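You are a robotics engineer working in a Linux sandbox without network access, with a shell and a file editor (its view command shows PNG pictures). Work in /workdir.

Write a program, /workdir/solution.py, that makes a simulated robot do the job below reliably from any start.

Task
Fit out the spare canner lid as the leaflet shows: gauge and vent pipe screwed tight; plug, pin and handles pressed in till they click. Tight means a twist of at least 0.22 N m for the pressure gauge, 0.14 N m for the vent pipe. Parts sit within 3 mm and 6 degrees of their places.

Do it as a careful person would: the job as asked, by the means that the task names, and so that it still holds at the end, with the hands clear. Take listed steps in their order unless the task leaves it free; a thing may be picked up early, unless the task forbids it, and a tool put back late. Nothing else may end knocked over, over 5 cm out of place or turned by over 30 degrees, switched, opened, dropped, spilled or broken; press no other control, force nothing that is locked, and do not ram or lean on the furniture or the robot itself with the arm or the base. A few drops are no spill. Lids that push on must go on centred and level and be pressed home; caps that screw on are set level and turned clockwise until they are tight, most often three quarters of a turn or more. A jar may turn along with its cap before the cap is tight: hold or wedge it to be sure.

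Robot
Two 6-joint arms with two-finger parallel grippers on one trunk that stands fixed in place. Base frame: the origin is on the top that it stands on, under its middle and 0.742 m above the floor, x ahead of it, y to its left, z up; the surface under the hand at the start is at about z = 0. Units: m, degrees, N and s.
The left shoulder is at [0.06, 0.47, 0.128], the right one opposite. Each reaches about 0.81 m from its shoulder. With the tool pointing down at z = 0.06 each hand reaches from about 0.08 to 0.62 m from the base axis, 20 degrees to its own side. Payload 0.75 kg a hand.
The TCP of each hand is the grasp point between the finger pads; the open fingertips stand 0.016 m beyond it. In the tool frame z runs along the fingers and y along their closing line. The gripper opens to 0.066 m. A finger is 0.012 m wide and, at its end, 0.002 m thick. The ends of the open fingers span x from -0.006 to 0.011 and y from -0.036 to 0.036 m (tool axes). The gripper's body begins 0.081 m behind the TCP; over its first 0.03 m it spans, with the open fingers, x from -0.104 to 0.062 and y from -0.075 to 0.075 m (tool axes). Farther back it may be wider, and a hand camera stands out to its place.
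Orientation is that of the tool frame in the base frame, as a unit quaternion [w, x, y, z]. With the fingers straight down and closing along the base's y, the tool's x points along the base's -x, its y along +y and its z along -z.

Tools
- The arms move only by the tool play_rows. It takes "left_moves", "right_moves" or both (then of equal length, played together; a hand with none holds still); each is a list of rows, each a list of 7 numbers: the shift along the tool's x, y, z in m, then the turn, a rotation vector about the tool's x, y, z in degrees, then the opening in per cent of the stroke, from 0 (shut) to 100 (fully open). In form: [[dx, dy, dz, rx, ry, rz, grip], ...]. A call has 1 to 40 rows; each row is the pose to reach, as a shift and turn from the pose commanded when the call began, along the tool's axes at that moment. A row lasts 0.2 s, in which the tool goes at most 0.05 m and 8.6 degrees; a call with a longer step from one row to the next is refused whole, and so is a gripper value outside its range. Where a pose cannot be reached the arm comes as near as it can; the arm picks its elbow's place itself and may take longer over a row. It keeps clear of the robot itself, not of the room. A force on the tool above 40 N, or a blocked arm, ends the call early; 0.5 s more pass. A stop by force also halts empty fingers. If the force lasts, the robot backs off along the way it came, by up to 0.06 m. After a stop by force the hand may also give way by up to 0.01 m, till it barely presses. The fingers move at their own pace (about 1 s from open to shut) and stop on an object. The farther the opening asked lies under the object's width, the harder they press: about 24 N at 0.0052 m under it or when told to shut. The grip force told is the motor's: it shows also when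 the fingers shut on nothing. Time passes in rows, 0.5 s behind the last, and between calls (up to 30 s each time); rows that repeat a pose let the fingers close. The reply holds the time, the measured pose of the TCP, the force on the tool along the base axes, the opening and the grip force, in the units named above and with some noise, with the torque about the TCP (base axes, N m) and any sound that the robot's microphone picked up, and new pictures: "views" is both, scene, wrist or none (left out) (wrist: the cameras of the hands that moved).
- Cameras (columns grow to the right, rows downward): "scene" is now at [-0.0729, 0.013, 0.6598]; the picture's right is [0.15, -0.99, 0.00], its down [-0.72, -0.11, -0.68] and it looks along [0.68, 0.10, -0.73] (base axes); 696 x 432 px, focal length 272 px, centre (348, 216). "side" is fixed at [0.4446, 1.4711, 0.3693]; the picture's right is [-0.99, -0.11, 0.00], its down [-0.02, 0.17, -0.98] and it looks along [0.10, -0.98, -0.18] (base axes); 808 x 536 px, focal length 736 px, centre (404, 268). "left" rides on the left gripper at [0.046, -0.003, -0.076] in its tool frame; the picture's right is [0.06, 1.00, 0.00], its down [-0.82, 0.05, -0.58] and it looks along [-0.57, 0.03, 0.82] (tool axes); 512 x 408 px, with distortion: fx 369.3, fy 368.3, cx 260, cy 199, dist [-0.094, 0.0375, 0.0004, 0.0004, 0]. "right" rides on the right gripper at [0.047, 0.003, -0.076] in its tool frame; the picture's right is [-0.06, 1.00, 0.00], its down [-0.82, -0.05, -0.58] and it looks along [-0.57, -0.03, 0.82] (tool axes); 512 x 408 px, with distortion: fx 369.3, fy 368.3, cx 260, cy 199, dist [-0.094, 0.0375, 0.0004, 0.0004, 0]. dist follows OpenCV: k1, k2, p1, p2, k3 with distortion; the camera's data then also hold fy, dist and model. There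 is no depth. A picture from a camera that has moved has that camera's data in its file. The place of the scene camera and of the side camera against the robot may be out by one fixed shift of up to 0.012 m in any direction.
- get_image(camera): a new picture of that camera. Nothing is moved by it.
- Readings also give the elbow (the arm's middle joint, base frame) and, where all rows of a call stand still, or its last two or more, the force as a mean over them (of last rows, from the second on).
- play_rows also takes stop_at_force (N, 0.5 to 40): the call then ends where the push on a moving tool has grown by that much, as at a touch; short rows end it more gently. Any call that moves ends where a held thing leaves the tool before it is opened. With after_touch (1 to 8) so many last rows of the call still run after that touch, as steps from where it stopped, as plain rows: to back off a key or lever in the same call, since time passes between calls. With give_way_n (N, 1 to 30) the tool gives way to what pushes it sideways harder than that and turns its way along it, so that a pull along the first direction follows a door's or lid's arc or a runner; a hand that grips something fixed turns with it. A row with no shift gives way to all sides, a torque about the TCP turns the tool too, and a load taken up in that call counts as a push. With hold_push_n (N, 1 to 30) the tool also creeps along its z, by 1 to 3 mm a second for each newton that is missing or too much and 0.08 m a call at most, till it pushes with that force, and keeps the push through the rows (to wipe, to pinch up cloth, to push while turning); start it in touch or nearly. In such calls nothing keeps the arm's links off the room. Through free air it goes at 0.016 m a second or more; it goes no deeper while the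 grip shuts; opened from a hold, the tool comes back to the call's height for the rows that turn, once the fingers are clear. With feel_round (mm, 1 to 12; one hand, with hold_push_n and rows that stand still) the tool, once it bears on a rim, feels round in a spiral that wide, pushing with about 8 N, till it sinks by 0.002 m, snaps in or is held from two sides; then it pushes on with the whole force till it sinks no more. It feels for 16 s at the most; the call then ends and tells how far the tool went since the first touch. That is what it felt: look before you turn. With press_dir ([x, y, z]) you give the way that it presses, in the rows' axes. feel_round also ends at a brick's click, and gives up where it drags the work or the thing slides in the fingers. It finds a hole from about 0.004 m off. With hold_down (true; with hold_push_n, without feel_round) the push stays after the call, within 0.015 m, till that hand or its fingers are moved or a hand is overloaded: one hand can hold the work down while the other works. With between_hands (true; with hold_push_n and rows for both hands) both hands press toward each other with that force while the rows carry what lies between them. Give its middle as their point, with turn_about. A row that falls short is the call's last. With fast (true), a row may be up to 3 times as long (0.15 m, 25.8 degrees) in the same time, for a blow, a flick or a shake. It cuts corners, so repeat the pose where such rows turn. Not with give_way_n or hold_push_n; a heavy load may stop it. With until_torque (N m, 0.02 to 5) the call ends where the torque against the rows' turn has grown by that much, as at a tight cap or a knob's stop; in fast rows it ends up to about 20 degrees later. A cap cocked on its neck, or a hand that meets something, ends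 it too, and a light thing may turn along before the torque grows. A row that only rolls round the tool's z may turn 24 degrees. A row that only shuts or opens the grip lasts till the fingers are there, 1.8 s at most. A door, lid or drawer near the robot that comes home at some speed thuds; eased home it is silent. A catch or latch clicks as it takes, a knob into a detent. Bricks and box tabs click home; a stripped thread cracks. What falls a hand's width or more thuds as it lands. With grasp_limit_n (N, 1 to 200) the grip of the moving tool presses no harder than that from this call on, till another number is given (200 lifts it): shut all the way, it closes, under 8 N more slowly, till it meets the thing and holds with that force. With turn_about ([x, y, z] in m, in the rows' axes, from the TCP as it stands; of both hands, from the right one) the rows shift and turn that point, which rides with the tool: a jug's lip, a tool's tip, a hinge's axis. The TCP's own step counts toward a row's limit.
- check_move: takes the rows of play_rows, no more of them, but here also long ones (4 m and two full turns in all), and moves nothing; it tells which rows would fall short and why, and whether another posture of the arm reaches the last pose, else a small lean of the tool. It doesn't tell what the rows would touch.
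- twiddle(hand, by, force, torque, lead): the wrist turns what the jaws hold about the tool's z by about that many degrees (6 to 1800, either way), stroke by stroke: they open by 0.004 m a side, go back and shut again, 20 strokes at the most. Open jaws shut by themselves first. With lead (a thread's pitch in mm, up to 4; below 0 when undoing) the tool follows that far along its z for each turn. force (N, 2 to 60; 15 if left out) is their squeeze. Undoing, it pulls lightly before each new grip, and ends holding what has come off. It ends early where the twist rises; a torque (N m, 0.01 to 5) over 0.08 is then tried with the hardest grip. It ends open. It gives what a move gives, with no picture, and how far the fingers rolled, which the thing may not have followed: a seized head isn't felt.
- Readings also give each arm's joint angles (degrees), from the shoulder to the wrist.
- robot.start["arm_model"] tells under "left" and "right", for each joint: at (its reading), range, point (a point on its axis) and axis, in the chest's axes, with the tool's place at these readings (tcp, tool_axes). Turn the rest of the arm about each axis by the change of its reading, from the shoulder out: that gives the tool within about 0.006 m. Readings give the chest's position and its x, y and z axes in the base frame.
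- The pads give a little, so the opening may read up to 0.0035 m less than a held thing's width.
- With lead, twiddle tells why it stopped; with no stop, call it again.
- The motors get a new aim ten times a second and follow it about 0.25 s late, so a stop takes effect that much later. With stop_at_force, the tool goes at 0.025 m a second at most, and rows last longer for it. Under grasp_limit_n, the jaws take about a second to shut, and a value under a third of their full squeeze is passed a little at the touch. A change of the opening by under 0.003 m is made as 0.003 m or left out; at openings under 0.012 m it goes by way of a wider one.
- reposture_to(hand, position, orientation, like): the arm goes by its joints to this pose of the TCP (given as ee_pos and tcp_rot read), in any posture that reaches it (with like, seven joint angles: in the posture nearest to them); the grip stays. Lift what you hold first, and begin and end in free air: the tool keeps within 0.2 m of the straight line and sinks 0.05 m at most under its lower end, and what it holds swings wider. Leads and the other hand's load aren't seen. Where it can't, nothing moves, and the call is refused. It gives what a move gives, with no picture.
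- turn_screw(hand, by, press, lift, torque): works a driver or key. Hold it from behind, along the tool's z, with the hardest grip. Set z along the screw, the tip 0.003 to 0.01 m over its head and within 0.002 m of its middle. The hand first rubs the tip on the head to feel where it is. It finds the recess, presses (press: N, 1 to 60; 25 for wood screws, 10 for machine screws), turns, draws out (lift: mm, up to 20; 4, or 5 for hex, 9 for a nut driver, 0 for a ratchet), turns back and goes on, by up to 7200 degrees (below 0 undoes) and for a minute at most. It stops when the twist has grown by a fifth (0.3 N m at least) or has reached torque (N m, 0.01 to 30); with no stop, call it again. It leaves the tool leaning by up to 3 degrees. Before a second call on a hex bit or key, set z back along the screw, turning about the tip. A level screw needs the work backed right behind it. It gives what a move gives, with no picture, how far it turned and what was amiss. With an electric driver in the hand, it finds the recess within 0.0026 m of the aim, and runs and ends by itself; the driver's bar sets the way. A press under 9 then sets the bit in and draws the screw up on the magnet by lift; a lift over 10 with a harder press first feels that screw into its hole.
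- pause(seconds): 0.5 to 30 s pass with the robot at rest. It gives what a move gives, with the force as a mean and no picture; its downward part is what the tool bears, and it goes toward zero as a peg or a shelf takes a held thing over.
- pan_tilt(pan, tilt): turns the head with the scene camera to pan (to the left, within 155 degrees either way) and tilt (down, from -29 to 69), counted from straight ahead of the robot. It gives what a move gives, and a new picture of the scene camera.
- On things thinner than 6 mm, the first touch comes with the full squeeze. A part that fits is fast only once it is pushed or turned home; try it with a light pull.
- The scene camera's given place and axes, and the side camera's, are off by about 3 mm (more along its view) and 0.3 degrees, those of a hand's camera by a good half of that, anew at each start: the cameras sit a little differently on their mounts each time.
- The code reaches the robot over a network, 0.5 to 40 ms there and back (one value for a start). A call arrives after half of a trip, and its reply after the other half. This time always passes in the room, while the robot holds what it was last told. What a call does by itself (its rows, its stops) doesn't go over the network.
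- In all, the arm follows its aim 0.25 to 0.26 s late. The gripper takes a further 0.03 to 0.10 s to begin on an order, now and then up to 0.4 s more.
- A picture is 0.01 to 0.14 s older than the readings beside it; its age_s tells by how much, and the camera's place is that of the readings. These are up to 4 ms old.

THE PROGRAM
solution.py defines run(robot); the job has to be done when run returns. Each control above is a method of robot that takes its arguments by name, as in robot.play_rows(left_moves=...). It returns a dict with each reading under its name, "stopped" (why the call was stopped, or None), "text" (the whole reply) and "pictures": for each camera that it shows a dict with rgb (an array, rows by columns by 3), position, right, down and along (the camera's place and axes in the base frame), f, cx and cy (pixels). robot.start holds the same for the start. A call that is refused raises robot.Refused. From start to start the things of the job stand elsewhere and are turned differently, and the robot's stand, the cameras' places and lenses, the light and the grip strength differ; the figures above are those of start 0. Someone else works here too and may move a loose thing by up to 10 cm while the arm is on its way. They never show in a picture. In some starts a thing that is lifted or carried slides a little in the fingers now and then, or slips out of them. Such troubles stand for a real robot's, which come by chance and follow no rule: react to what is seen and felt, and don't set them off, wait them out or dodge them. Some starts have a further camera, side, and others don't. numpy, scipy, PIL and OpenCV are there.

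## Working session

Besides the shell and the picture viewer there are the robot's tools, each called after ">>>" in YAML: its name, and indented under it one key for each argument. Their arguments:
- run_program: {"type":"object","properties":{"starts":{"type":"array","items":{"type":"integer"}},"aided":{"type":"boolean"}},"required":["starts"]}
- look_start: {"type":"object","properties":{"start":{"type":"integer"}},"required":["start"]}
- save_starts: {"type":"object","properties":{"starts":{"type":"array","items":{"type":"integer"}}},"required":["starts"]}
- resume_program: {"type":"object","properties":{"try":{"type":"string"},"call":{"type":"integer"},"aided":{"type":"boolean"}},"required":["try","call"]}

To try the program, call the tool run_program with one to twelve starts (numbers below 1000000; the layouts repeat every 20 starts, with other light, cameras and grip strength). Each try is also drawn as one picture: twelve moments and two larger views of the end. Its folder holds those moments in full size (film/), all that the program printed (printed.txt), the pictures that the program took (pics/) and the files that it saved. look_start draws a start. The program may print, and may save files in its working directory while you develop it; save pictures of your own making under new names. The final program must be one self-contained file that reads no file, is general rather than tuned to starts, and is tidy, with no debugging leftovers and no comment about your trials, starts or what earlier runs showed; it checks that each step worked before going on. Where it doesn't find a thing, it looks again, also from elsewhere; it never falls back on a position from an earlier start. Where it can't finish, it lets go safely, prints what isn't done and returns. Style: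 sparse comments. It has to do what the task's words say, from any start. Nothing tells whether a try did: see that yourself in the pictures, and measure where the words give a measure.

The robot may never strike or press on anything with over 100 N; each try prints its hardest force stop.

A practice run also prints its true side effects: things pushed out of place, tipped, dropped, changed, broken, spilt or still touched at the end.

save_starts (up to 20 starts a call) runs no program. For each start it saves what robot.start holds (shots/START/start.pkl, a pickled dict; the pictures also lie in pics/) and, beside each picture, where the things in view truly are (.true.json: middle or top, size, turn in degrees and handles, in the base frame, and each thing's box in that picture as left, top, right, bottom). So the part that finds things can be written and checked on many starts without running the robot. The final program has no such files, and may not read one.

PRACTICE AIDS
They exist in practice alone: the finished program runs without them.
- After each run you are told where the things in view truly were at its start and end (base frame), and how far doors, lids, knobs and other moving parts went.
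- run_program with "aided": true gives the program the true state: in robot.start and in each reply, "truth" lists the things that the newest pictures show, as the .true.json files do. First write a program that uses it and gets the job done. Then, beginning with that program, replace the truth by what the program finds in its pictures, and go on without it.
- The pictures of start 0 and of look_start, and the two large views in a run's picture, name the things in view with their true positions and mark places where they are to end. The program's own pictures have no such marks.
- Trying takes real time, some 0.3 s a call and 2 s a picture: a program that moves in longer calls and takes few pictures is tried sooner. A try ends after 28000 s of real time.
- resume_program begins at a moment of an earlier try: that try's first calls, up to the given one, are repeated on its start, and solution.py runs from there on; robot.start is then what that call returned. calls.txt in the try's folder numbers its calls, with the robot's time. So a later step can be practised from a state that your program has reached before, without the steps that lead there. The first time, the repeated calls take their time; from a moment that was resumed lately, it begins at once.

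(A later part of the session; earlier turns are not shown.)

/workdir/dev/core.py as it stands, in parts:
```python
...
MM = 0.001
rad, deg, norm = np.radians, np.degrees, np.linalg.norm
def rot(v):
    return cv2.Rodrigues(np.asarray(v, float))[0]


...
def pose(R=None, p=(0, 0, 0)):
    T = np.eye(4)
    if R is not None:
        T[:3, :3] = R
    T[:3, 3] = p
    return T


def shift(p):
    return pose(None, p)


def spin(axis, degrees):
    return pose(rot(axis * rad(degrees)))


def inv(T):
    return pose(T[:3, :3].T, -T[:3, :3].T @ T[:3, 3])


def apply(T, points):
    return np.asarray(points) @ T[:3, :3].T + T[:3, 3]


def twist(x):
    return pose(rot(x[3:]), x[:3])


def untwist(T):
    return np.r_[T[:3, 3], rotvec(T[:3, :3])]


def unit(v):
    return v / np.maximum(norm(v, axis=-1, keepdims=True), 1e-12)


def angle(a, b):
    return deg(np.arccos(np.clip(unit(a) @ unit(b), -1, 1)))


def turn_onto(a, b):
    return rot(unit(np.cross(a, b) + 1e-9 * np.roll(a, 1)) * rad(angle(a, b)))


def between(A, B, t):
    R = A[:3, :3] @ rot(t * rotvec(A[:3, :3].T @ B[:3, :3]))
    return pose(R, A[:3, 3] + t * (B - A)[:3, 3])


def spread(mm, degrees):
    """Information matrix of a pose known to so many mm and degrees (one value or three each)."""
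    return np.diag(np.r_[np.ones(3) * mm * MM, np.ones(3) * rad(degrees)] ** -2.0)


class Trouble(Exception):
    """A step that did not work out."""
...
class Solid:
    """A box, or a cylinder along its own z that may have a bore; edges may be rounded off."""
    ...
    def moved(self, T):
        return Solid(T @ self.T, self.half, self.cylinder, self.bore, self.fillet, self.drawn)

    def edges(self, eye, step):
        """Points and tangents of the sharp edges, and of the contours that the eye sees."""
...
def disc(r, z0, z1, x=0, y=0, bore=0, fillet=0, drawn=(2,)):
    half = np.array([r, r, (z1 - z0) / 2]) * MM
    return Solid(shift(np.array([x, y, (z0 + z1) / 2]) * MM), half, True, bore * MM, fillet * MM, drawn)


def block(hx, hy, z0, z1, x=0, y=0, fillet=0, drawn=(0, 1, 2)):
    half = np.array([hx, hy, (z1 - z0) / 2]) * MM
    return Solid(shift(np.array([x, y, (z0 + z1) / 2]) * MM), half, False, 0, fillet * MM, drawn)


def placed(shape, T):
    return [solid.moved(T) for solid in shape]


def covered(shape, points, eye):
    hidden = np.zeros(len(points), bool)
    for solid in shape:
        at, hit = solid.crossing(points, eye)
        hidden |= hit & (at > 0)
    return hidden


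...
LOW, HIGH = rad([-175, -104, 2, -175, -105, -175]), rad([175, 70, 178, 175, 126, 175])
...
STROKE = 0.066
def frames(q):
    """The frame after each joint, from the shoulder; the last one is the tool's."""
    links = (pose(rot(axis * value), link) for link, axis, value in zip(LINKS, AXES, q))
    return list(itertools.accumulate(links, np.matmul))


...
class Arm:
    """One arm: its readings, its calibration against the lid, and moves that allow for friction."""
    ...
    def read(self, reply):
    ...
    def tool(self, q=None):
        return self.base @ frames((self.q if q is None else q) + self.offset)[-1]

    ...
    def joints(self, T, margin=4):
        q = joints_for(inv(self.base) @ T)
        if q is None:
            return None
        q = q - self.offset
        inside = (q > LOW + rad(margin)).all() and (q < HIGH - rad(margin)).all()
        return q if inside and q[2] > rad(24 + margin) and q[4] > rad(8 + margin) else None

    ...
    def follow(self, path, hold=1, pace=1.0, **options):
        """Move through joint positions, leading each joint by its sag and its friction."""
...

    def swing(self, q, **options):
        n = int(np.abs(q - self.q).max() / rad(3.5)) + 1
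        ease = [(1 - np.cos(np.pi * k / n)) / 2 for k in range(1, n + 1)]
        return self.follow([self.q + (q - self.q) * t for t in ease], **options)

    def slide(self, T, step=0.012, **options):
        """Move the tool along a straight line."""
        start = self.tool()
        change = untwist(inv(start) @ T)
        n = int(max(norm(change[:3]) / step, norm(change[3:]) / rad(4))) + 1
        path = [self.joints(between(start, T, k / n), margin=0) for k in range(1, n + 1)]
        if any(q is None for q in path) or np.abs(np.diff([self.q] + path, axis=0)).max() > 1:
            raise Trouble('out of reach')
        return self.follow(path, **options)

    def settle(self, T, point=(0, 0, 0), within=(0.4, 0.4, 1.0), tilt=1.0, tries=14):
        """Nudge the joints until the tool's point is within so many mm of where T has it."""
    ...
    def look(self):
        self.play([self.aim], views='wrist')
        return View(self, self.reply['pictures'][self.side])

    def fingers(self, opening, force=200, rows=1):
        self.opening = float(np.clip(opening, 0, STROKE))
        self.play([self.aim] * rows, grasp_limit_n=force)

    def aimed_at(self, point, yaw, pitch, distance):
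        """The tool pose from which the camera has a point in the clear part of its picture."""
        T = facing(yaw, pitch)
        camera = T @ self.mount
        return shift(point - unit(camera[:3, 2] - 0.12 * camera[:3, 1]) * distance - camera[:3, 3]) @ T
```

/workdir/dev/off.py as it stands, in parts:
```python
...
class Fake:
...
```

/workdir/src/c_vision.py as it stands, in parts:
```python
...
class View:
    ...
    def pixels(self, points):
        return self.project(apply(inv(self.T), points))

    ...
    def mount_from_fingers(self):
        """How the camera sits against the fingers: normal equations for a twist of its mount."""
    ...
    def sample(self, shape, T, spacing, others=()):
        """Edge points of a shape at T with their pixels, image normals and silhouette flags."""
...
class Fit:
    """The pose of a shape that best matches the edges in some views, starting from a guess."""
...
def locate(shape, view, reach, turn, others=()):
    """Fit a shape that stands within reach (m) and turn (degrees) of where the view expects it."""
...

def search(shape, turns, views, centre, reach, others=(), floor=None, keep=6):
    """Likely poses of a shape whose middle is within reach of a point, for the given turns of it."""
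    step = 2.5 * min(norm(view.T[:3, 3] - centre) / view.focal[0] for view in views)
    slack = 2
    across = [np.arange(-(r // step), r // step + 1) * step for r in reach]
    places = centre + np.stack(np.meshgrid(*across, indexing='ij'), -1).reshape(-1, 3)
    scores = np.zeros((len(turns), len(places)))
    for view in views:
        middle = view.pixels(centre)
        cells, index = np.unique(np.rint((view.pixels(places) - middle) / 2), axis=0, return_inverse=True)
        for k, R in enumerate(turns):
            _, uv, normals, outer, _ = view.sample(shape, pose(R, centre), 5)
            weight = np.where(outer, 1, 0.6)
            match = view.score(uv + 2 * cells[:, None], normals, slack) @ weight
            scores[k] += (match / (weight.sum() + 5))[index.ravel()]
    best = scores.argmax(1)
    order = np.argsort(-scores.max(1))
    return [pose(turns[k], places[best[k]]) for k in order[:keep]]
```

View /workdir/view/a.png

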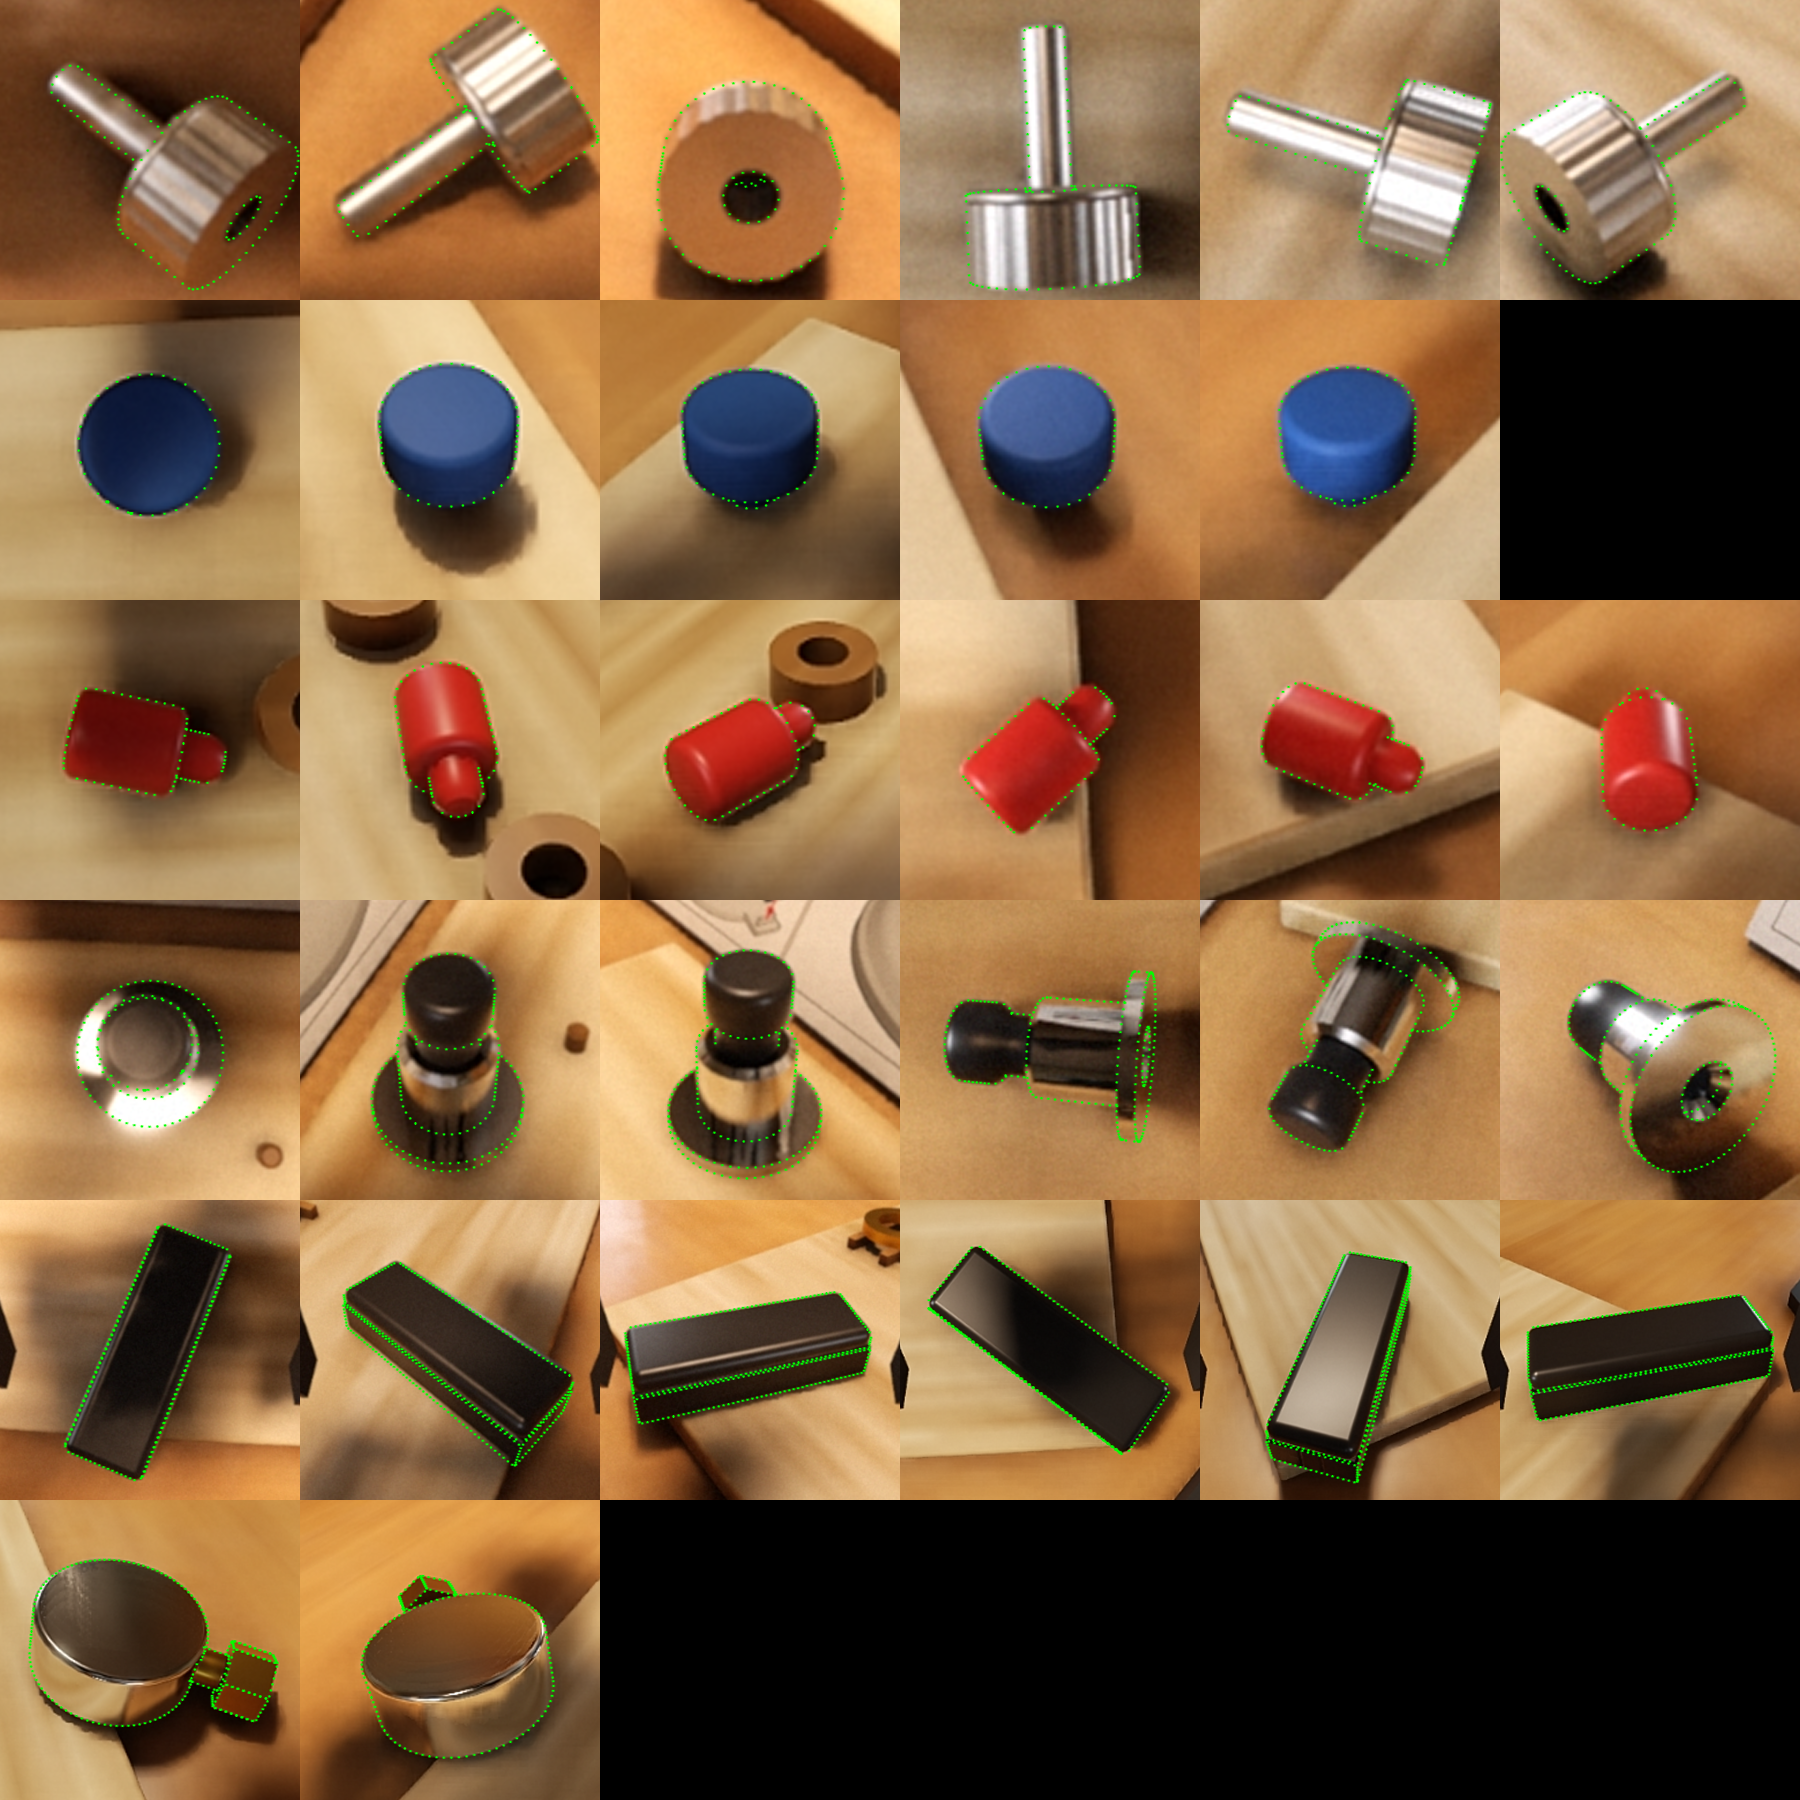

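```bash
cd /workdir && python3 - <<'E'
p='/workdir/src/c_vision.py'; s=open(p).read()
s=s[:s.index("def search(shape")]
s+='''def search(kind, views, centre, reach, keep=6):
    """Likely poses of a part whose middle is within reach (x, y, z) of a point."""
    pixel = min(norm(view.T[:3, 3] - centre) / view.focal[0] for view in views)
    slack = int(np.clip(0.06 * kind.radius / pixel, 2, 6))
    across = [np.arange(-(r // step), r // step + 1) * step for r, step in zip(reach, [1.5 * slack * pixel] * 3)]
    places = centre + np.stack(np.meshgrid(*across, indexing='ij'), -1).reshape(-1, 3)
    poses = np.array([pose(R, centre - R @ kind.middle) for R in kind.turns])
    low = np.array([(kind.hull @ T[2, :3]).min() + T[2, 3] - centre[2] for T in poses])
    scores = -1.0 * (places[:, 2] + low[:, None] < -5 * MM)
    for view in views:
        cells, index = np.unique(np.rint((view.pixels(places) - view.pixels(centre)) / slack), axis=0,
                                 return_inverse=True)
        for T, score in zip(poses, scores):
            _, uv, normals, outer, _ = view.sample(kind.shape, T, 2.5 * slack)
            weight = np.where(outer, 1, 0.6)
            score += (view.score(uv + slack * cells[:, None], normals, slack) @ weight / (weight.sum() + 5))[index.ravel()]
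        best = np.argsort(-scores.max(1))[:max(40, len(poses) // 2)]
        poses, scores = poses[best], scores[best]
    return [shift(places[score.argmax()] - centre) @ T for T, score in zip(poses[:keep], scores)]


'''
open(p,'w').write(s)
p='/workdir/src/b_shapes.py'; s=open(p).read()
s=s[:s.index("LID = [")]
s+='''def hull(shape, step):
    """Points along all edges and round sides of a shape."""
    sharp = [Solid(s.T, s.half, s.cylinder) for s in shape]
    return np.vstack([s.edges(apply(s.T, rot(Z * a) @ X), step)[0] for s in sharp for a in (0, 1.05, 2.1)[:1 + 2 * s.cylinder]])


def clearance(points, margins, shape):
    """How far the points stay clear of the table and of a shape, beyond their margins."""
    least = (points[..., 2] - margins).min()
    low, high = points.reshape(-1, 3).min(0), points.reshape(-1, 3).max(0)
    for solid in shape:
        centre, extent = solid.T[:3, 3], np.abs(solid.T[:3, :3]) @ solid.half
        if norm(np.maximum(np.maximum(low - centre, centre - high) - extent, 0)) - np.max(margins) < least:
            least = min(least, (solid.distance(points) - margins).min())
    return least


LID = [disc(135, 12, 26), disc(14, 53, 56.4), disc(4.2, 56.4, 71),
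       disc(13, 53, 55.3, y=72), disc(3, 55.3, 65.5, y=72),
       disc(12, 53, 61.6, y=-72, bore=5.4), disc(9, 53, 61.6, x=-72, bore=3.9)]
for sign in (1, -1):
    LID += [block(29, 28, 21, 28.2, y=148 * sign), block(19.6, 2.7, 28.2, 40.2, y=160.4 * sign)]
LID += [disc(132 - 6.5 * k, 13, 31 + 5.45 * k, drawn=()) for k in range(5)]
BOARD = [block(160, 360, 0, 12, x=10)]
HOLDERS = [block(30, 3, 12, 20, x=25, y=y + aside) for y in (235, 320) for aside in (-12.5, 12.5)]
HOLDERS += [disc(11, 12, 20, 30, -230), disc(10, 12, 20, 30, -310), disc(4.2, 12, 22, 100, -230),
            disc(9, 12, 20, 100, -310), disc(4.2, 20, 32, 100, -310), disc(3.2, 12, 20, 110, 235)]


# ---------------------------------------------------------------- parts

class Kind:
    """A sort of part. Its origin is the middle of its underside, and z points up once it is fitted."""

    def __init__(self, name, shape, grips, rests, entry, turns=None, finish='rest', torque=0.0):
        self.name, self.shape, self.finish, self.torque = name, shape, finish, torque
        self.entry, self.round = entry * MM, turns is None
        self.hull = hull(shape, 5 * MM)
        self.middle = Z * self.hull[:, 2].max() / 2
        self.radius = norm(self.hull - self.middle, axis=1).max()
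        self.grips = [(shift(np.multiply(at, MM)) @ turn, width * MM) for at, turn, width in grips]
        self.rests = [shift(-Z * (self.hull @ T[2, :3]).min()) @ T for T in rests]
        k = np.arange(220) + 0.5
        self.turns = [T[:3, :3] for T in turns or (
            spin(Z, 137.5 * i) @ spin(Y, deg(np.arccos(1 - i / 110))) for i in k)]


def turnings(yaws, pitches, rolls, first=(np.eye(4),)):
    return [spin(Z, a) @ spin(Y, b) @ spin(X, c) @ T for a in yaws for b in pitches for c in rolls for T in first]


LEVEL, ON_SIDE, ON_END = np.eye(4), spin(X, 90), spin(Y, 90)
WASHER = Kind('washer', [disc(13.5, 0, 4, bore=5.5)], [((0, 0, 2), LEVEL, 27)], [LEVEL], 14.6)
RING = Kind('ring', [disc(22.5, 0, 7, bore=14)], [((0, 0, 3.5), LEVEL, 45)], [LEVEL], 46)
VENT = Kind('vent pipe', [disc(13.5, 0, 13.8, bore=4), disc(3.4, 13, 39.8, fillet=0.7)],
            [((0, 0, 8), LEVEL, 27)], [LEVEL], 10.2, finish='screw', torque=0.14)
WEIGHT = Kind('weight', [disc(21, 0, 4.1, bore=7.3), disc(12.9, 4.1, 27.6, fillet=1.2),
                         disc(8, 25.6, 39, fillet=1), disc(10.7, 36.1, 50.2, fillet=3.2)],
              [((0, 0, 17), LEVEL, 26)], [LEVEL, spin(Y, 101)], 26)
PLUG = Kind('plug', [disc(5.3, 0, 10, fillet=2.5), disc(11, 7.2, 19, fillet=1.7)],
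            [((0, 0, 14), LEVEL, 22)], [LEVEL, ON_END], 7.2, finish='press')
PIN = Kind('pin', [disc(4, 0, 11, fillet=3), disc(7.45, 7.3, 25.2, fillet=1.9)],
           [((0, 0, 17), LEVEL, 15)], [ON_END], 7.3, finish='press')
HANDLE = Kind('handle', [block(45, 15, 0, 13.7), block(45, 15, 13.7, 22, fillet=3)],
              [((x, 0, 11), turn, width) for x in (0, -25, 25) for turn, width in ((LEVEL, 30), (ON_SIDE, 22))],
              [LEVEL, ON_END, spin(Y, -90)], 12, finish='press',
              turns=turnings(range(0, 180, 10), (-26, -13, 0, 13, 26), (-16, 0, 16), (LEVEL, ON_SIDE))
              + turnings(range(0, 180, 12), [90], [0]))
GAUGE = Kind('gauge', [block(10, 5.77, 0, 14.1, drawn=(1, 2)).moved(spin(Z, a)) for a in (0, 60, 120)]
             + [disc(5.9, 14.1, 23.2), disc(27.9, -11.2, 11.2, fillet=1.8).moved(shift(Z * 50 * MM) @ ON_SIDE)],
             [((0, 0, 50), spin(Z, 90), 56), ((0, 0, 58), LEVEL, 22.4)], [ON_SIDE], 10.6,
             finish='screw', torque=0.22,
             turns=turnings(range(0, 360, 12), (-14, 0, 14), (76, 90, 104)) + turnings(range(0, 180, 12), [0], [0]))


class Part:
    def __init__(self, kind, side, x, y, z):
        self.kind, self.side, self.seat = kind, side, shift(np.array([x, y, z]) * MM)
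        self.T, self.done = None, False

    def solids(self):
        return [] if self.T is None else placed(self.kind.shape, self.T)


'''
open(p,'w').write(s)
E
cat > src/e_plan.py <<'E'
# ---------------------------------------------------------------- planning

def hand_points(gap):
    """Points on the gripper in its tool frame, and the room that each should keep."""
    points = []
    for back in (0, 3, 6, 10, 15, 21, 28, 36, 45, 55, 65):
        for x in np.linspace(-1.1 - 0.366 * min(back, 60), 8.9 + 0.184 * back, 3 + back // 12):
            for y in (0.1 * max(back - 16, 0), 2 + 0.45 * min(back, 55)):
                points += [(x, sign * (y + gap / 2 / MM), 16 - back) for sign in (1, -1)]
    for x, y in itertools.product(np.linspace(-104, 62, 10), np.linspace(-1, 1, 7)):
        y *= np.interp(x, (-104, -30, 30, 62), (35, 75, 75, 35))
        points += [(x, y, -81), (x, y, -115)]
    points += itertools.product((30, 50, 68), (-22, 0, 22), (-66, -90))
    points = np.array(points) * MM
    return points, np.interp(points[:, 2], (-0.07, 0.016), (5 * MM, 0))


def limb_points(arm, q):
    chain = [arm.base @ T for T in frames(q + arm.offset)]
    return np.vstack([np.linspace(chain[2][:3, 3], chain[4][:3, 3], 7), apply(chain[5], [(0, 0, -0.15)])])


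def arm_solids(arm):
    chain = [arm.base @ T for T in frames(arm.q + arm.offset)]
    return [disc(100, -128, 10).moved(arm.base), disc(60, 0, 310, x=15).moved(chain[1]),
            disc(50, -30, 340).moved(chain[2]), block(83, 75, -200, -65, x=-21).moved(chain[5]),
            block(25, 60, -65, 16).moved(chain[5])]


class Grasp:
    """A way to hold a part: the tool's pose in the part's frame, and what that costs."""

    def __init__(self, kind, index, azimuth, slant, depth):
        frame, self.width = kind.grips[index]
        self.key = index, slant, depth, 0 if kind.round else azimuth
        self.upright = slant == 0 and frame[2, 2] > 0.9 and frame[0, 3] == 0
        self.pad = np.array([0 if self.upright and kind.finish == 'screw' else 3, 0, 16 - depth]) * MM
        self.T = frame @ spin(Z, azimuth) @ spin(Y, 180 - slant) @ shift(-self.pad)
        self.opening = min(self.width + 14 * MM, STROKE)
        self.cost = 2.5 / depth + 20 * abs(frame[0, 3]) - 0.5 * self.upright


class Planner:
    """Chooses grasps, viewpoints and routes that the arm reaches and that touch nothing."""

    def __init__(self, job, arm, without=None):
        self.arm, self.scene = arm, job.scene(arm, without)
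        self.hands, self.known = {}, {}

    def hand(self, gap):
        if gap not in self.hands:
            self.hands[gap] = hand_points(gap)
        return self.hands[gap]

    def room(self, tools, gap, extra=()):
        points, margins = self.hand(gap)
        return clearance(np.array([apply(T, points) for T in tools]), margins, self.scene + list(extra))

    def strain(self, tools):
        """How awkward these tool poses are for the arm; None if it cannot take them one after another."""
        qs = [self.arm.joints(T) for T in tools]
        if any(q is None for q in qs) or np.abs(np.diff(qs, axis=0)).max(initial=0) > 0.8:
            return None
        q = deg(qs[0])
        return ((angle(tools[0][:3, 2], -Z) / 50) ** 2 + (q[5] / 300) ** 2 + (q[3] / 150) ** 2
                + max(0, 55 - q[2]) ** 2 / 600 + max(0, 35 - q[4]) ** 2 / 400)

    def pick_poses(self, T, grasp):
        at = T @ grasp.T
        return [at, shift(Z * 0.035) @ at, at @ shift(-Z * 0.02), at @ shift(-Z * 0.045)]

    def pick_cost(self, kind, T, grasp):
        at, _, *back = self.pick_poses(T, grasp)
        own = placed(kind.shape, T)
        room = min(self.room([at], grasp.width + 2 * MM), self.room([at], grasp.opening))
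        if room < 0.8 * MM or self.room([at, *back], grasp.opening, own) < 0.8 * MM:
            return None
        if self.room([at], grasp.width + 2 * MM, own) < -1.2 * MM:
            return None
        if clearance(limb_points(self.arm, self.arm.joints(at)), 0.05, self.scene) < 0:
            return None
        return 0.8 * np.exp(-room / (2.5 * MM))

    def place_poses(self, kind, T, grasp):
        at = T @ grasp.T
        return [at, shift(Z * (kind.entry + 0.02)) @ at, at @ shift(-Z * 0.04)]

    def best_place(self, kind, seats, grasp):
        """The cheapest of these places for a part in this grasp, as (cost, place)."""
        options = [(self.strain(self.place_poses(kind, T, grasp)), k) for k, T in enumerate(seats)]
        best = np.inf, None
        for strain, k in sorted(option for option in options if option[0] is not None):
            if strain >= best[0]:
                break
            at, above, back = self.place_poses(kind, seats[k], grasp)
            room = min(self.room([at, between(at, above, 0.5), above], grasp.width),
                       self.room([at, back], grasp.opening))
            if room > 0.5 * MM:
                best = min(best, (strain + 0.8 * np.exp(-room / (2.5 * MM)), seats[k]), key=lambda option: option[0])
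        return best

    def picks(self, kind, T):
        """Reachable grasps of a part that lies at T, with their strain."""
        if kind not in self.known:
            slants = [0, 180] + [s * a for s in (1, -1) for a in (12, 25, 33, 40, 47, 54, 62, 75, 90, 105, 120, 130, 140, 150, 165)]
            self.known[kind] = [Grasp(kind, *choice) for choice in itertools.product(
                range(len(kind.grips)), range(0, 360, 15 if kind.round else 180), slants, (2.5, 4, 6, 9, 13))]
        grasps = self.known[kind]
        tools = T @ np.array([grasp.T for grasp in grasps])
        tips = apply_all(tools, np.array([[-1, 0, 16], [9, 0, 16], [-104, 0, -81], [68, 0, -66]]) * MM)
        fair = (tools[:, 2, 2] < -0.4) & (np.abs(tools[:, 2, 1]) < 0.5) & (tips[..., 2].min(1) > 0)
        found = []
        for k in np.flatnonzero(fair):
            if self.arm.joints(tools[k]) is not None:
                strain = self.strain(self.pick_poses(T, grasps[k]))
                if strain is not None:
                    found.append((strain + grasps[k].cost + 2 * tools[k, 2, 1] ** 2, grasps[k]))
        return sorted(found, key=lambda pick: pick[0])

    def transfer(self, kind, T, seats, places, picks=None):
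        """The best (cost, grasp, place) that takes a part from T to one of the seats in one go."""
        best = np.inf, None, None
        for cost, grasp in self.picks(kind, T) if picks is None else picks:
            if cost >= best[0]:
                break
            if grasp.key not in places:
                cost_there, seat = self.best_place(kind, seats, grasp)
                places[grasp.key] = cost_there, seat if seat is None else seat @ grasp.T
            if cost + places[grasp.key][0] < best[0]:
                extra = self.pick_cost(kind, T, grasp)
                if extra is not None and cost + extra + places[grasp.key][0] < best[0]:
                    best = cost + extra + places[grasp.key][0], grasp, places[grasp.key][1] @ inv(grasp.T)
        return best

    def route(self, goal, load=np.zeros((0, 3))):
        """Joint positions that lead to the goal through free air."""
        arm = self.arm
        points, margins = self.hand(round(arm.gap, 3))
        points, margins = np.vstack([points[::2], load]), np.r_[margins[::2], np.zeros(len(load))]

        def room(qs, wanted):
            wanted = np.reshape(wanted, (-1, 1))
            return min(clearance(np.array([apply(arm.tool(q), points) for q in qs]), margins + wanted, self.scene),
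                       clearance(np.array([limb_points(arm, q) for q in qs]), 0.045 + wanted, self.scene))

        ends = [min(room([q], 0) - 2 * MM, 0.018) for q in (arm.q, goal)]

        def free(stops):
            qs = np.vstack([np.linspace(a, b, 2 + int(np.abs(b - a).max() / rad(5))) for a, b in zip(stops, stops[1:])])
            tips = np.array([arm.tool(q)[:3, 3] for q in qs])
            wanted = np.minimum(ends[0] + 0.25 * norm(tips - tips[0], axis=1), ends[1] + 0.25 * norm(tips - tips[-1], axis=1))
            return room(qs, np.minimum(wanted, 0.018)) > 0

        if free([arm.q, goal]):
            return [goal]
        for lift in (8, 16, 26, 38):
            up = rad([0, -lift, 0.35 * lift, 0, 0, 0])
            for stops in ([(arm.q + goal) / 2 + up], [arm.q + up], [goal + up], [arm.q + up, goal + up]):
                if all((q > LOW).all() for q in stops) and free([arm.q, *stops, goal]):
                    return stops + [goal]
        return None

    def viewpoints(self, point, distance, count, others=()):
        """Joint positions from which the camera sees a point from well separated directions."""
        options = []
        for yaw, pitch, far in itertools.product(range(0, 360, 20), (-25, -5, 15), (1, 1.25)):
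            T = self.arm.aimed_at(point, yaw, pitch, distance * far)
            q, eye = self.arm.joints(T), (T @ self.arm.mount)[:3, 3]
            if q is not None and not covered(self.scene, point[None], eye)[0]:
                options.append((q, T, unit(eye - point), far))
        chosen, last, rays = [], self.arm.q, list(others)
        while options and len(chosen) < count:
            merit = [min([60] + [angle(ray, other) for other in rays]) - 40 * far
                     - 5 * np.abs(q - last).max() + 10 * ray[2] for q, _, ray, far in options]
            q, T, ray, _ = options.pop(int(np.argmax(merit)))
            if self.room([T], STROKE) > 0.02 and T[2, 3] > point[2] + 0.045:
                chosen.append(q)
                rays.append(ray)
                last = q
        return chosen


E
python3 - <<'E'
p='/workdir/src/a_math.py'; s=open(p).read()
s=s.replace('''def twist(x):''','''def apply_all(poses, points):
    return points @ poses[:, :3, :3].transpose(0, 2, 1) + poses[:, None, :3, 3]


def twist(x):''',1)
s=s.replace('''def turn_onto(a, b):
    return rot(unit(np.cross(a, b) + 1e-9 * np.roll(a, 1)) * rad(angle(a, b)))''','''def turn_onto(a, b):
    return rot(unit(np.cross(a, b) + 1e-9 * np.roll(a, 1)) * rad(angle(a, b)))''')
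open(p,'w').write(s)
E
cat > src/f_job.py <<'E'
# ---------------------------------------------------------------- the job

class Job:
    def __init__(self, robot):
        self.arms = {side: Arm(robot, side) for side in ('left', 'right')}
        self.parts = [Part(WASHER, 'right', 0, 0, 56.4), Part(GAUGE, 'right', 0, 0, 60.4),
                      Part(VENT, 'left', 0, 72, 55.3), Part(WEIGHT, 'left', 0, 72, 69.3),
                      Part(RING, 'left', 0, 72, 73.4), Part(RING, 'left', 0, 72, 80.4),
                      Part(PLUG, 'right', 0, -72, 54.4), Part(PIN, 'right', -72, 0, 54.3),
                      Part(HANDLE, 'left', 0, 160.4, 28.2), Part(HANDLE, 'right', 0, -160.4, 28.2)]
        self.leaflet = [block(80, 280, 0, 310, x=80).moved(shift((0.178, 0.22, 0)) @ spin(Y, 30)),
                        block(100, 280, 0, 10, x=280, y=220)]

    def scene(self, arm, without=None):
        """Everything that this arm has to keep clear of."""
        other = self.arms['right' if arm.side == 'left' else 'left']
        solids = BOARD + LID + HOLDERS + self.leaflet + arm_solids(other) + arm_solids(arm)[:1]
        solids += [disc(55, 0, 700).moved(arm.base @ inv(arm.shoulder))]
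        return solids + [solid for part in self.parts if part is not without for solid in part.solids()]

    def go(self, arm, q, held=None):
        load = np.zeros((0, 3)) if held is None else apply(held.in_hand, held.kind.hull[::3])
        stops = None if q is None else Planner(self, arm, held).route(q, load)
        if stops is None:
            raise Trouble('no free way')
        arm.swing(*stops)

    def park(self, arm):
        self.go(arm, rad([-10 * arm.sign, -25, 95, 0, 105, 0]))

    def calibrate(self, arm):
        g = arm.sign
        plan = [((0, 0.04 * g, 0.04), -60 * g, -5, 0.33), ((0, 0.06 * g, 0.04), -10 * g, -15, 0.25),
                ((0, 0.16 * g, 0.03), 10 * g, 10, 0.24), ((0, 0.06 * g, 0.04), -75 * g, 25, 0.24),
                ((0, 0.07 * g, 0.04), -120 * g, -15, 0.23), ((0, 0.14 * g, 0.03), -170 * g, 0, 0.25)]
        for point, yaw, pitch, distance in plan:
            q = arm.joints(arm.aimed_at(np.array(point), yaw, pitch, distance))
            if q is None:
                continue
            arm.swing(q)
            view = arm.look()
            if not arm.sightings:
                arm.finger_info, arm.finger_pull = view.mount_from_fingers()
            fit = locate(LID, view, *((0.02, 3) if arm.sightings else (0.13, 12)))
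            note_view('cal', view, quality=fit.quality)
            if fit.quality > 0.42:
                arm.calibrate(view, fit)

    def look_round(self, arm, point, count, distance=0.17, without=None):
        views = []
        for q in Planner(self, arm, without).viewpoints(point, distance, count):
            self.go(arm, q)
            views.append(arm.look())
            note_view('round', views[-1], point=point)
        return views

    def recognise(self, kind, views, centre, reach):
        guesses = search(kind, views, centre, reach)
        if kind is HANDLE:
            guesses += [T @ shift(2 * kind.middle) @ spin(X, 180) for T in guesses[:3]]
        reaches = (10, 8, 6, 4, 3, 2, 2) if kind.radius > 0.03 else (6, 4, 3, 2, 2)
        return max((Fit(kind.shape, T, views, spread(8, 15), reaches, slop=1) for T in guesses),
                   key=lambda fit: fit.quality)

    def examine(self, part, centre):
        arm, kind = self.arms[part.side], part.kind
        part.views = self.look_round(arm, centre, 3, 0.15 + kind.radius, part)
        fit = self.recognise(kind, part.views, centre, [0.012] * 3)
        part.T = tidy(kind, fit.T)
        return fit

    def seats(self, part):
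        return [part.seat @ spin(Z, a) for a in range(0, 360, 180 if part.kind is HANDLE else 15)]

    def pick(self, part, grasp):
        arm, kind = self.arms[part.side], part.kind
        arm.fingers(STROKE)
        self.go(arm, arm.joints(part.T @ grasp.T @ shift(-Z * 0.045)))
        view = arm.look()
        alone = Fit(kind.shape, part.T, [view], spread(1.5, 2))
        fit = Fit(kind.shape, part.T, part.views + [view] * 2, spread(3, 5), slop=1.5)
        note_view('pre', view, T=fit.T, kind=kind.name)
        say('pre', alone.quality, fit.quality, inv(part.T) @ alone.T, inv(part.T) @ fit.T)
        part.T = fit.T
        at = part.T @ grasp.T
        arm.fingers(grasp.opening)
        arm.slide(at @ shift(-Z * 0.012), step=0.008)
        arm.settle(at @ shift(-Z * 0.012), grasp.pad, within=(1.2, 1.2, 2), tilt=1.5, tries=4)
        arm.slide(at, step=0.003)
        ok = arm.settle(at, grasp.pad, within=(0.7, 0.7, 0.7), tries=6)
        before = arm.tool()
        arm.fingers(0, rows=2)
        say('grip', ok, inv(at) @ before, inv(at) @ arm.tool(), arm.gap * 1e3, grasp.width * 1e3, arm.reply[arm.side + '_grip_force'])
        part.in_hand = inv(before) @ part.T
        part.in_hand[1, 3] -= apply(part.in_hand, apply(grasp.T, grasp.pad))[1]
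        part.T = None
        arm.slide(shift(Z * 0.035) @ arm.tool(), step=0.005)
        self.check_hold(part)

    def check_hold(self, part):
        arm = self.arms[part.side]
        view = arm.look()
        guess = arm.tool() @ part.in_hand
        fit = Fit(part.kind.shape, guess, [view], spread(1, 2))
        note_view('held', view, T=fit.T, kind=part.kind.name)
        say('held', fit.quality, fit.count, inv(arm.tool()) @ fit.T @ inv(guess) @ arm.tool(), arm.gap * 1e3, truth_of(arm, part, fit.T))
        part.in_hand = inv(arm.tool()) @ fit.T
        return view


def tidy(kind, T):
    """The same pose of a round part, turned about its axis so that its y is level."""
    if kind in (WASHER, RING) and T[2, 2] < 0:
        T = T @ shift(2 * kind.middle) @ spin(X, 180)
    return T @ spin(Z, deg(np.arctan2(T[2, 1], T[2, 0]))) if kind.round else T


E
python3 - <<'E'
p='/workdir/src/d_arm.py'; s=open(p).read()
old=s[s.index("    def swing(self"):s.index("    def slide(self")]
new='''    def swing(self, *stops):
        """Move by the joints through some positions, easing in and out."""
        stops = np.array([self.q, *stops])
        way = np.r_[0, np.cumsum(np.abs(np.diff(stops, axis=0) * [1, 1, 1, 0.7, 0.7, 0.5]).max(1) + 1e-9)]
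        n = int(way[-1] / rad(3)) + 2
        ease = way[-1] * (1 - np.cos(np.pi * np.arange(1, n + 1) / n)) / 2
        return self.follow(np.array([np.interp(ease, way, joint) for joint in stops.T]).T)

'''
s=s.replace(old,new); open(p,'w').write(s)
E
cat > dev/logger.py <<'E'
import pickle,time as _time
LOG=[]; CALLS=[0]; TRUTH={}; T0=_time.time()
np.set_printoptions(suppress=True,linewidth=250,precision=3)
def note(tag,**kw): LOG.append(dict(tag=tag,call=CALLS[0],**kw))
def note_view(tag,v,**kw):
    a=v.arm; p=a.reply['pictures'][a.side]
    note(tag,side=a.side,q=v.q,gap=v.gap,pic=p,truth=a.reply.get('truth'),errors=a.errors.copy(),t=a.reply['time_s'],**kw)
def fmt(x):
    if isinstance(x,np.ndarray) and x.shape==(4,4): return '['+' '.join('%.1f'%v for v in untwist(x)*[1e3,1e3,1e3,57.3,57.3,57.3])+']'
    if isinstance(x,np.ndarray): return '('+' '.join('%.2f'%v for v in x.ravel())+')'
    if isinstance(x,float): return '%.2f'%x
    return str(x)
def say(*a): print('%d|%.0f'%(CALLS[0],_time.time()-T0),*map(fmt,a),flush=True)
NAMES={'washer':'gauge washer','gauge':'pressure gauge','vent pipe':'vent pipe','weight':'regulator weight','ring':'weight ring','plug':'safety plug','pin':'lock pin','handle':'lid handle'}
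def truth_of(arm,part,T):
    c=apply(T,part.kind.middle); ts=[t for t in arm.reply.get('truth') or [] if t['name']==NAMES[part.kind.name]]
    if not ts or 'lid' not in TRUTH: return ''
    t=min(ts,key=lambda t:norm(t['centre']-TRUTH['lid']-c)); return 'true-est %s tilt %s/%.1f yaw %s'%(fmt((t['centre']-TRUTH['lid']-c)*1e3),t['tilt'],angle(T[:3,2],Z),t['yaw'])
class Counting:
    def __init__(s,r): s.r=r; s.start=r.start; s.Refused=r.Refused
    def __getattr__(s,n):
        f=getattr(s.r,n)
        def g(*a,**k):
            CALLS[0]+=1; r=f(*a,**k)
            if isinstance(r,dict):
                if r.get('stopped'): say('  STOPPED',r['stopped'])
                for key in r:
                    if 'sound' in key or 'heard' in key: say('  SOUND',key,r[key])
            return r
        return g
def freeze(job):
    return dict(arms={s:{k:(v if k!='reply' else {a:b for a,b in v.items() if a!='pictures'}) for k,v in a.__dict__.items() if k!='robot'} for s,a in job.arms.items()},
      parts=[{k:v for k,v in p.__dict__.items() if k not in('kind','views','grasp')} for p in job.parts],truth=dict(TRUTH),call=CALLS[0],
      job={k:v for k,v in job.__dict__.items() if isinstance(v,np.ndarray)})
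MARKS={}
def mark(job,name): MARKS[name]=pickle.loads(pickle.dumps(freeze(job))); say('MARK',name)
def thaw(robot,run,name):
    d=pickle.load(open(f'/workdir/runs/{run}/log.pkl','rb')); m=d['marks'][name]; now=robot.start; robot.start=d['start']; job=Job(robot)
    for s,a in job.arms.items(): a.__dict__.update(m['arms'][s])
    for p,v in zip(job.parts,m['parts']): p.__dict__.update(v)
    job.__dict__.update(m.get('job',{})); TRUTH.update(m['truth']); CALLS[0]=m['call']; return job
def save_log(arms,start):
    pickle.dump(dict(log=LOG,start=start,errors={s:a.errors for s,a in arms.items()},marks=MARKS),open('log.pkl','wb'))
def seed_truth(job,robot):
    tr={}
    for t in robot.start['truth']: tr.setdefault(t['name'],[]).append(np.array(t['centre']))
    TRUTH['lid']=lid=tr['spare canner lid'][0]*[1,1,0]
    for p in job.parts:
        cs=tr.get(NAMES[p.kind.name],[])
        if p.kind is HANDLE: cs[:]=sorted(cs,key=lambda c:c[1]*(1 if p.side=='right' else -1))
        if cs: p.centre=cs.pop(0)-lid; p.T=shift(p.centre-p.kind.middle)
E
cat > dev/t2.py <<'E'
def run(robot):
    robot=Counting(robot); job=Job(robot)
    try: run2(robot,job)
    finally: save_log(job.arms,robot.start)
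def run2(robot,job):
    seed_truth(job,robot)
    for a in job.arms.values(): a.swing(rad([-10*a.sign,-25,95,0,105,0]))
    for a in job.arms.values(): job.calibrate(a); job.park(a); say(a.errors*([1e3]*3+[57.3]*9+[1e3]*3+[57.3]*3))
    for p in job.parts:
        f=job.examine(p,p.centre); say(p.kind.name,f.quality,truth_of(job.arms[p.side],p,p.T)); note('fit',kind=p.kind.name,T=p.T)
        c,g,seat=Planner(job,job.arms[p.side],p).transfer(p.kind,p.T,job.seats(p),{})
        say('  plan',c,g and g.key,g and angle((p.T@g.T)[:3,2],-Z))
        job.park(job.arms[p.side])
    mark(job,'examined')
E
cat > dev/mk.sh <<'E'
#!/bin/bash
cd /workdir; cat src/[a-y]_*.py dev/logger.py > dev/core.py; cat dev/core.py "$@" > solution.py; python3 -c "import ast;ast.parse(open('solution.py').read())"
E
dev/mk.sh dev/t2.py; cat > dev/q3.py <<'E'
from off import *
d,arms=load('009_start8'); job=Job(Fake(d['start'])); job.arms=arms; seed_truth(job,Fake(d['start']))
for a in arms.values(): a.q=rad([-10*a.sign,-25,95,0,105,0]); print(a.tool()[:3,3])
for p in job.parts:
    vs=[view(e,arms) for e in d['log'] if e['tag']==NAMES[p.kind.name] and e['side']==p.side]
    for a in arms.values(): a.q=rad([-10*a.sign,-25,95,0,105,0]); a.gap=.066
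    if len(vs)>1:
        f=job.recognise(p.kind,vs,p.centre+.004,[.012]*3); p.T=tidy(p.kind,f.T); say(p.kind.name,f.quality,(apply(p.T,p.kind.middle)-p.centre)*1e3,angle(p.T[:3,2],Z))
    P=Planner(job,arms[p.side],p); qs=P.viewpoints(p.centre,.17,3); say(len(qs),[P.route(q) is not None for q in qs])
    c,g,seat=P.transfer(p.kind,p.T,job.seats(p),{}); say('  plan',c,g and g.key,g and angle((p.T@g.T)[:3,2],-Z))
E
python3 dev/q3.py
```

```text
[-0.0612  0.436   0.3295]
[-0.0634 -0.4231  0.3282]
0|2 washer 0.86 (-0.38 -0.68 0.56) 0.44
0|2 0 []
0|5   plan inf None None
0|5 3 [True, True, True]
0|6   plan 0.98 (1, 25, 9, 0) 25.00
0|7 vent pipe 0.69 (-0.09 0.50 -0.01) 85.45
0|7 3 [True, True, True]
0|11   plan 2.85 (0, -40, 4, 0) 45.45
0|12 weight 0.49 (1.01 0.41 -0.61) 100.74
0|12 3 [True, True, True]
0|14   plan 2.90 (0, 62, 9, 0) 38.74
0|14 3 [True, True, True]
0|15   plan 0.01 (0, 0, 6, 0) 0.00
0|15 3 [True, True, True]
0|16   plan -0.00 (0, 0, 6, 0) 0.00
0|17 plug 0.94 (0.08 -0.93 -0.96) 0.35
0|17 3 [True, True, True]
0|18   plan 0.43 (0, 0, 4, 0) 0.35
0|19 pin 0.87 (-0.66 -1.37 -0.15) 90.86
0|19 3 [True, True, True]
0|22   plan 3.36 (0, 54, 4, 0) 36.86
0|24 handle 0.67 (0.63 0.49 -1.16) 90.94
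0|24 3 [True, True, True]
0|25   plan inf None None
0|27 handle 0.80 (0.22 0.89 -2.18) 12.53
0|27 3 [True, True, True]
0|27   plan 0.27 (0, 0, 6, 0) 12.53
```

```bash
cd /workdir && python3 - <<'E'
p='/workdir/src/e_plan.py'; s=open(p).read()
s=s.replace("not covered(self.scene, point[None], eye)[0]","not covered(self.scene, [point + 0.015 * unit(eye - point)], eye)[0]")
s=s.replace("""        at = T @ grasp.T
        return [at, shift(Z * (kind.entry + 0.02)) @ at""","""        at = shift(Z * kind.drop) @ T @ grasp.T
        return [at, shift(Z * (kind.entry + 0.02)) @ at""")
open(p,'w').write(s)
p='/workdir/src/b_shapes.py'; s=open(p).read()
s=s.replace("finish='rest', torque=0.0):","finish='rest', torque=0.0, drop=0.0):").replace("self.entry, self.round = entry * MM, turns is None","self.entry, self.drop, self.round = entry * MM, drop * MM, turns is None")
s=s.replace("[LEVEL], 14.6)","[LEVEL], 14.6, drop=2.5)").replace("[LEVEL], 46)","[LEVEL], 46, drop=1)")
open(p,'w').write(s)
E
dev/mk.sh dev/t2.py
```

```text
(no output)
```

>>> run_program:
  starts: [4]
  aided: true

```text
start 4: the program ran to its end; ended at 361 s after 101 calls; force stops 0; side effects: none; picture: runs/010_start4/film.png
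truly, at the start (base frame, m): gauge washer middle [0.395, -0.315, 0.022], turned -90.0 degrees; regulator weight middle [0.432, 0.265, 0.037], turned -94.0 degrees; weight ring middle [0.32, 0.23, 0.024], turned -90.0 degrees; weight ring middle [0.32, 0.315, 0.024], turned -90.0 degrees; pressure gauge middle [0.484, -0.172, 0.019], turned -128.0 degrees; vent pipe middle [0.107, 0.123, 0.01], turned -37.0 degrees; safety plug middle [0.442, -0.314, 0.022], turned -146.0 degrees; lock pin middle [0.321, -0.286, 0.02], turned 61.0 degrees; lid handle middle [0.18, 0.281, 0.023], turned 71.0 degrees; lid handle middle [0.185, -0.336, 0.023], turned -40.0 degrees; spare canner lid middle [0.295, -0.005, 0.042], turned -90.0 degrees; canner board middle [0.305, -0.005, 0.016], turned -90.0 degrees; canner leaflet middle [0.575, 0.215, 0.133], turned -90.0 degrees
truly, at the end (base frame, m): gauge washer middle [0.395, -0.315, 0.022], turned -90.0 degrees; regulator weight middle [0.432, 0.265, 0.037], turned -94.0 degrees; weight ring middle [0.32, 0.23, 0.024], turned -90.0 degrees; weight ring middle [0.32, 0.315, 0.024], turned -90.0 degrees; pressure gauge middle [0.484, -0.172, 0.019], turned -128.0 degrees; vent pipe middle [0.107, 0.123, 0.01], turned -37.0 degrees; safety plug middle [0.442, -0.314, 0.022], turned -146.0 degrees; lock pin middle [0.321, -0.286, 0.02], turned 61.0 degrees; lid handle middle [0.18, 0.281, 0.023], turned 71.0 degrees; lid handle middle [0.185, -0.336, 0.023], turned -40.0 degrees; canner leaflet middle [0.575, 0.215, 0.133], turned -90.0 degrees
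15|44 (5.38 5.22 2.09 -0.02 0.04 0.49 0.00 0.12 -0.17 -0.82 0.79 -1.06 -0.71 0.29 0.29 -0.06 -0.11 0.02)
28|83 (6.74 2.94 -0.13 0.02 0.01 -1.16 -0.00 -0.05 -0.34 3.20 1.13 0.81 -0.79 -0.06 0.83 -0.05 -0.23 0.19)
34|98 washer 0.89 true-est (-0.20 0.42 -1.36) tilt 0/0.3 yaw -90.0
34|100   plan 0.89 (0, 0, 4, 0) 0.28
41|125 gauge 0.77 true-est (-0.62 1.16 -0.06) tilt 79/79.4 yaw -128.0
41|126   plan 2.15 (0, -40, 6, 0) 40.06
49|150 vent pipe 0.59 true-est (-0.07 0.72 -0.43) tilt 110/110.9 yaw -37.0
49|151   plan 4.41 (0, 75, 6, 0) 35.87
56|173 weight 0.71 true-est (0.81 -1.19 -1.47) tilt 0/0.1 yaw -94.0
56|174   plan -0.19 (0, 0, 9, 0) 0.11
63|193 ring 0.70 true-est (0.58 -0.56 -0.96) tilt 0/0.3 yaw -90.0
63|193   plan -0.03 (0, 0, 9, 0) 0.31
70|211 ring 0.73 true-est (0.98 -0.55 -1.99) tilt 0/0.3 yaw -90.0
70|211   plan -0.10 (0, 0, 9, 0) 0.33
78|238 plug 0.95 true-est (-0.11 0.47 -0.58) tilt 0/0.9 yaw -146.0
78|239   plan 0.40 (0, 0, 4, 0) 0.88
85|256 pin 0.90 true-est (-0.18 0.77 -0.03) tilt 90/90.3 yaw 61.0
85|259   plan 3.72 (0, -47, 2.5, 0) 43.30
92|280 handle 0.66 true-est (0.42 -0.60 -0.17) tilt 0/7.6 yaw 71.0
92|280   plan 0.47 (0, 0, 4, 180) 7.64
99|300 handle 0.84 true-est (1.14 -0.07 0.67) tilt 0/0.5 yaw -40.0
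99|300   plan 0.21 (0, 0, 6, 0) 0.51
101|308 MARK examined
```

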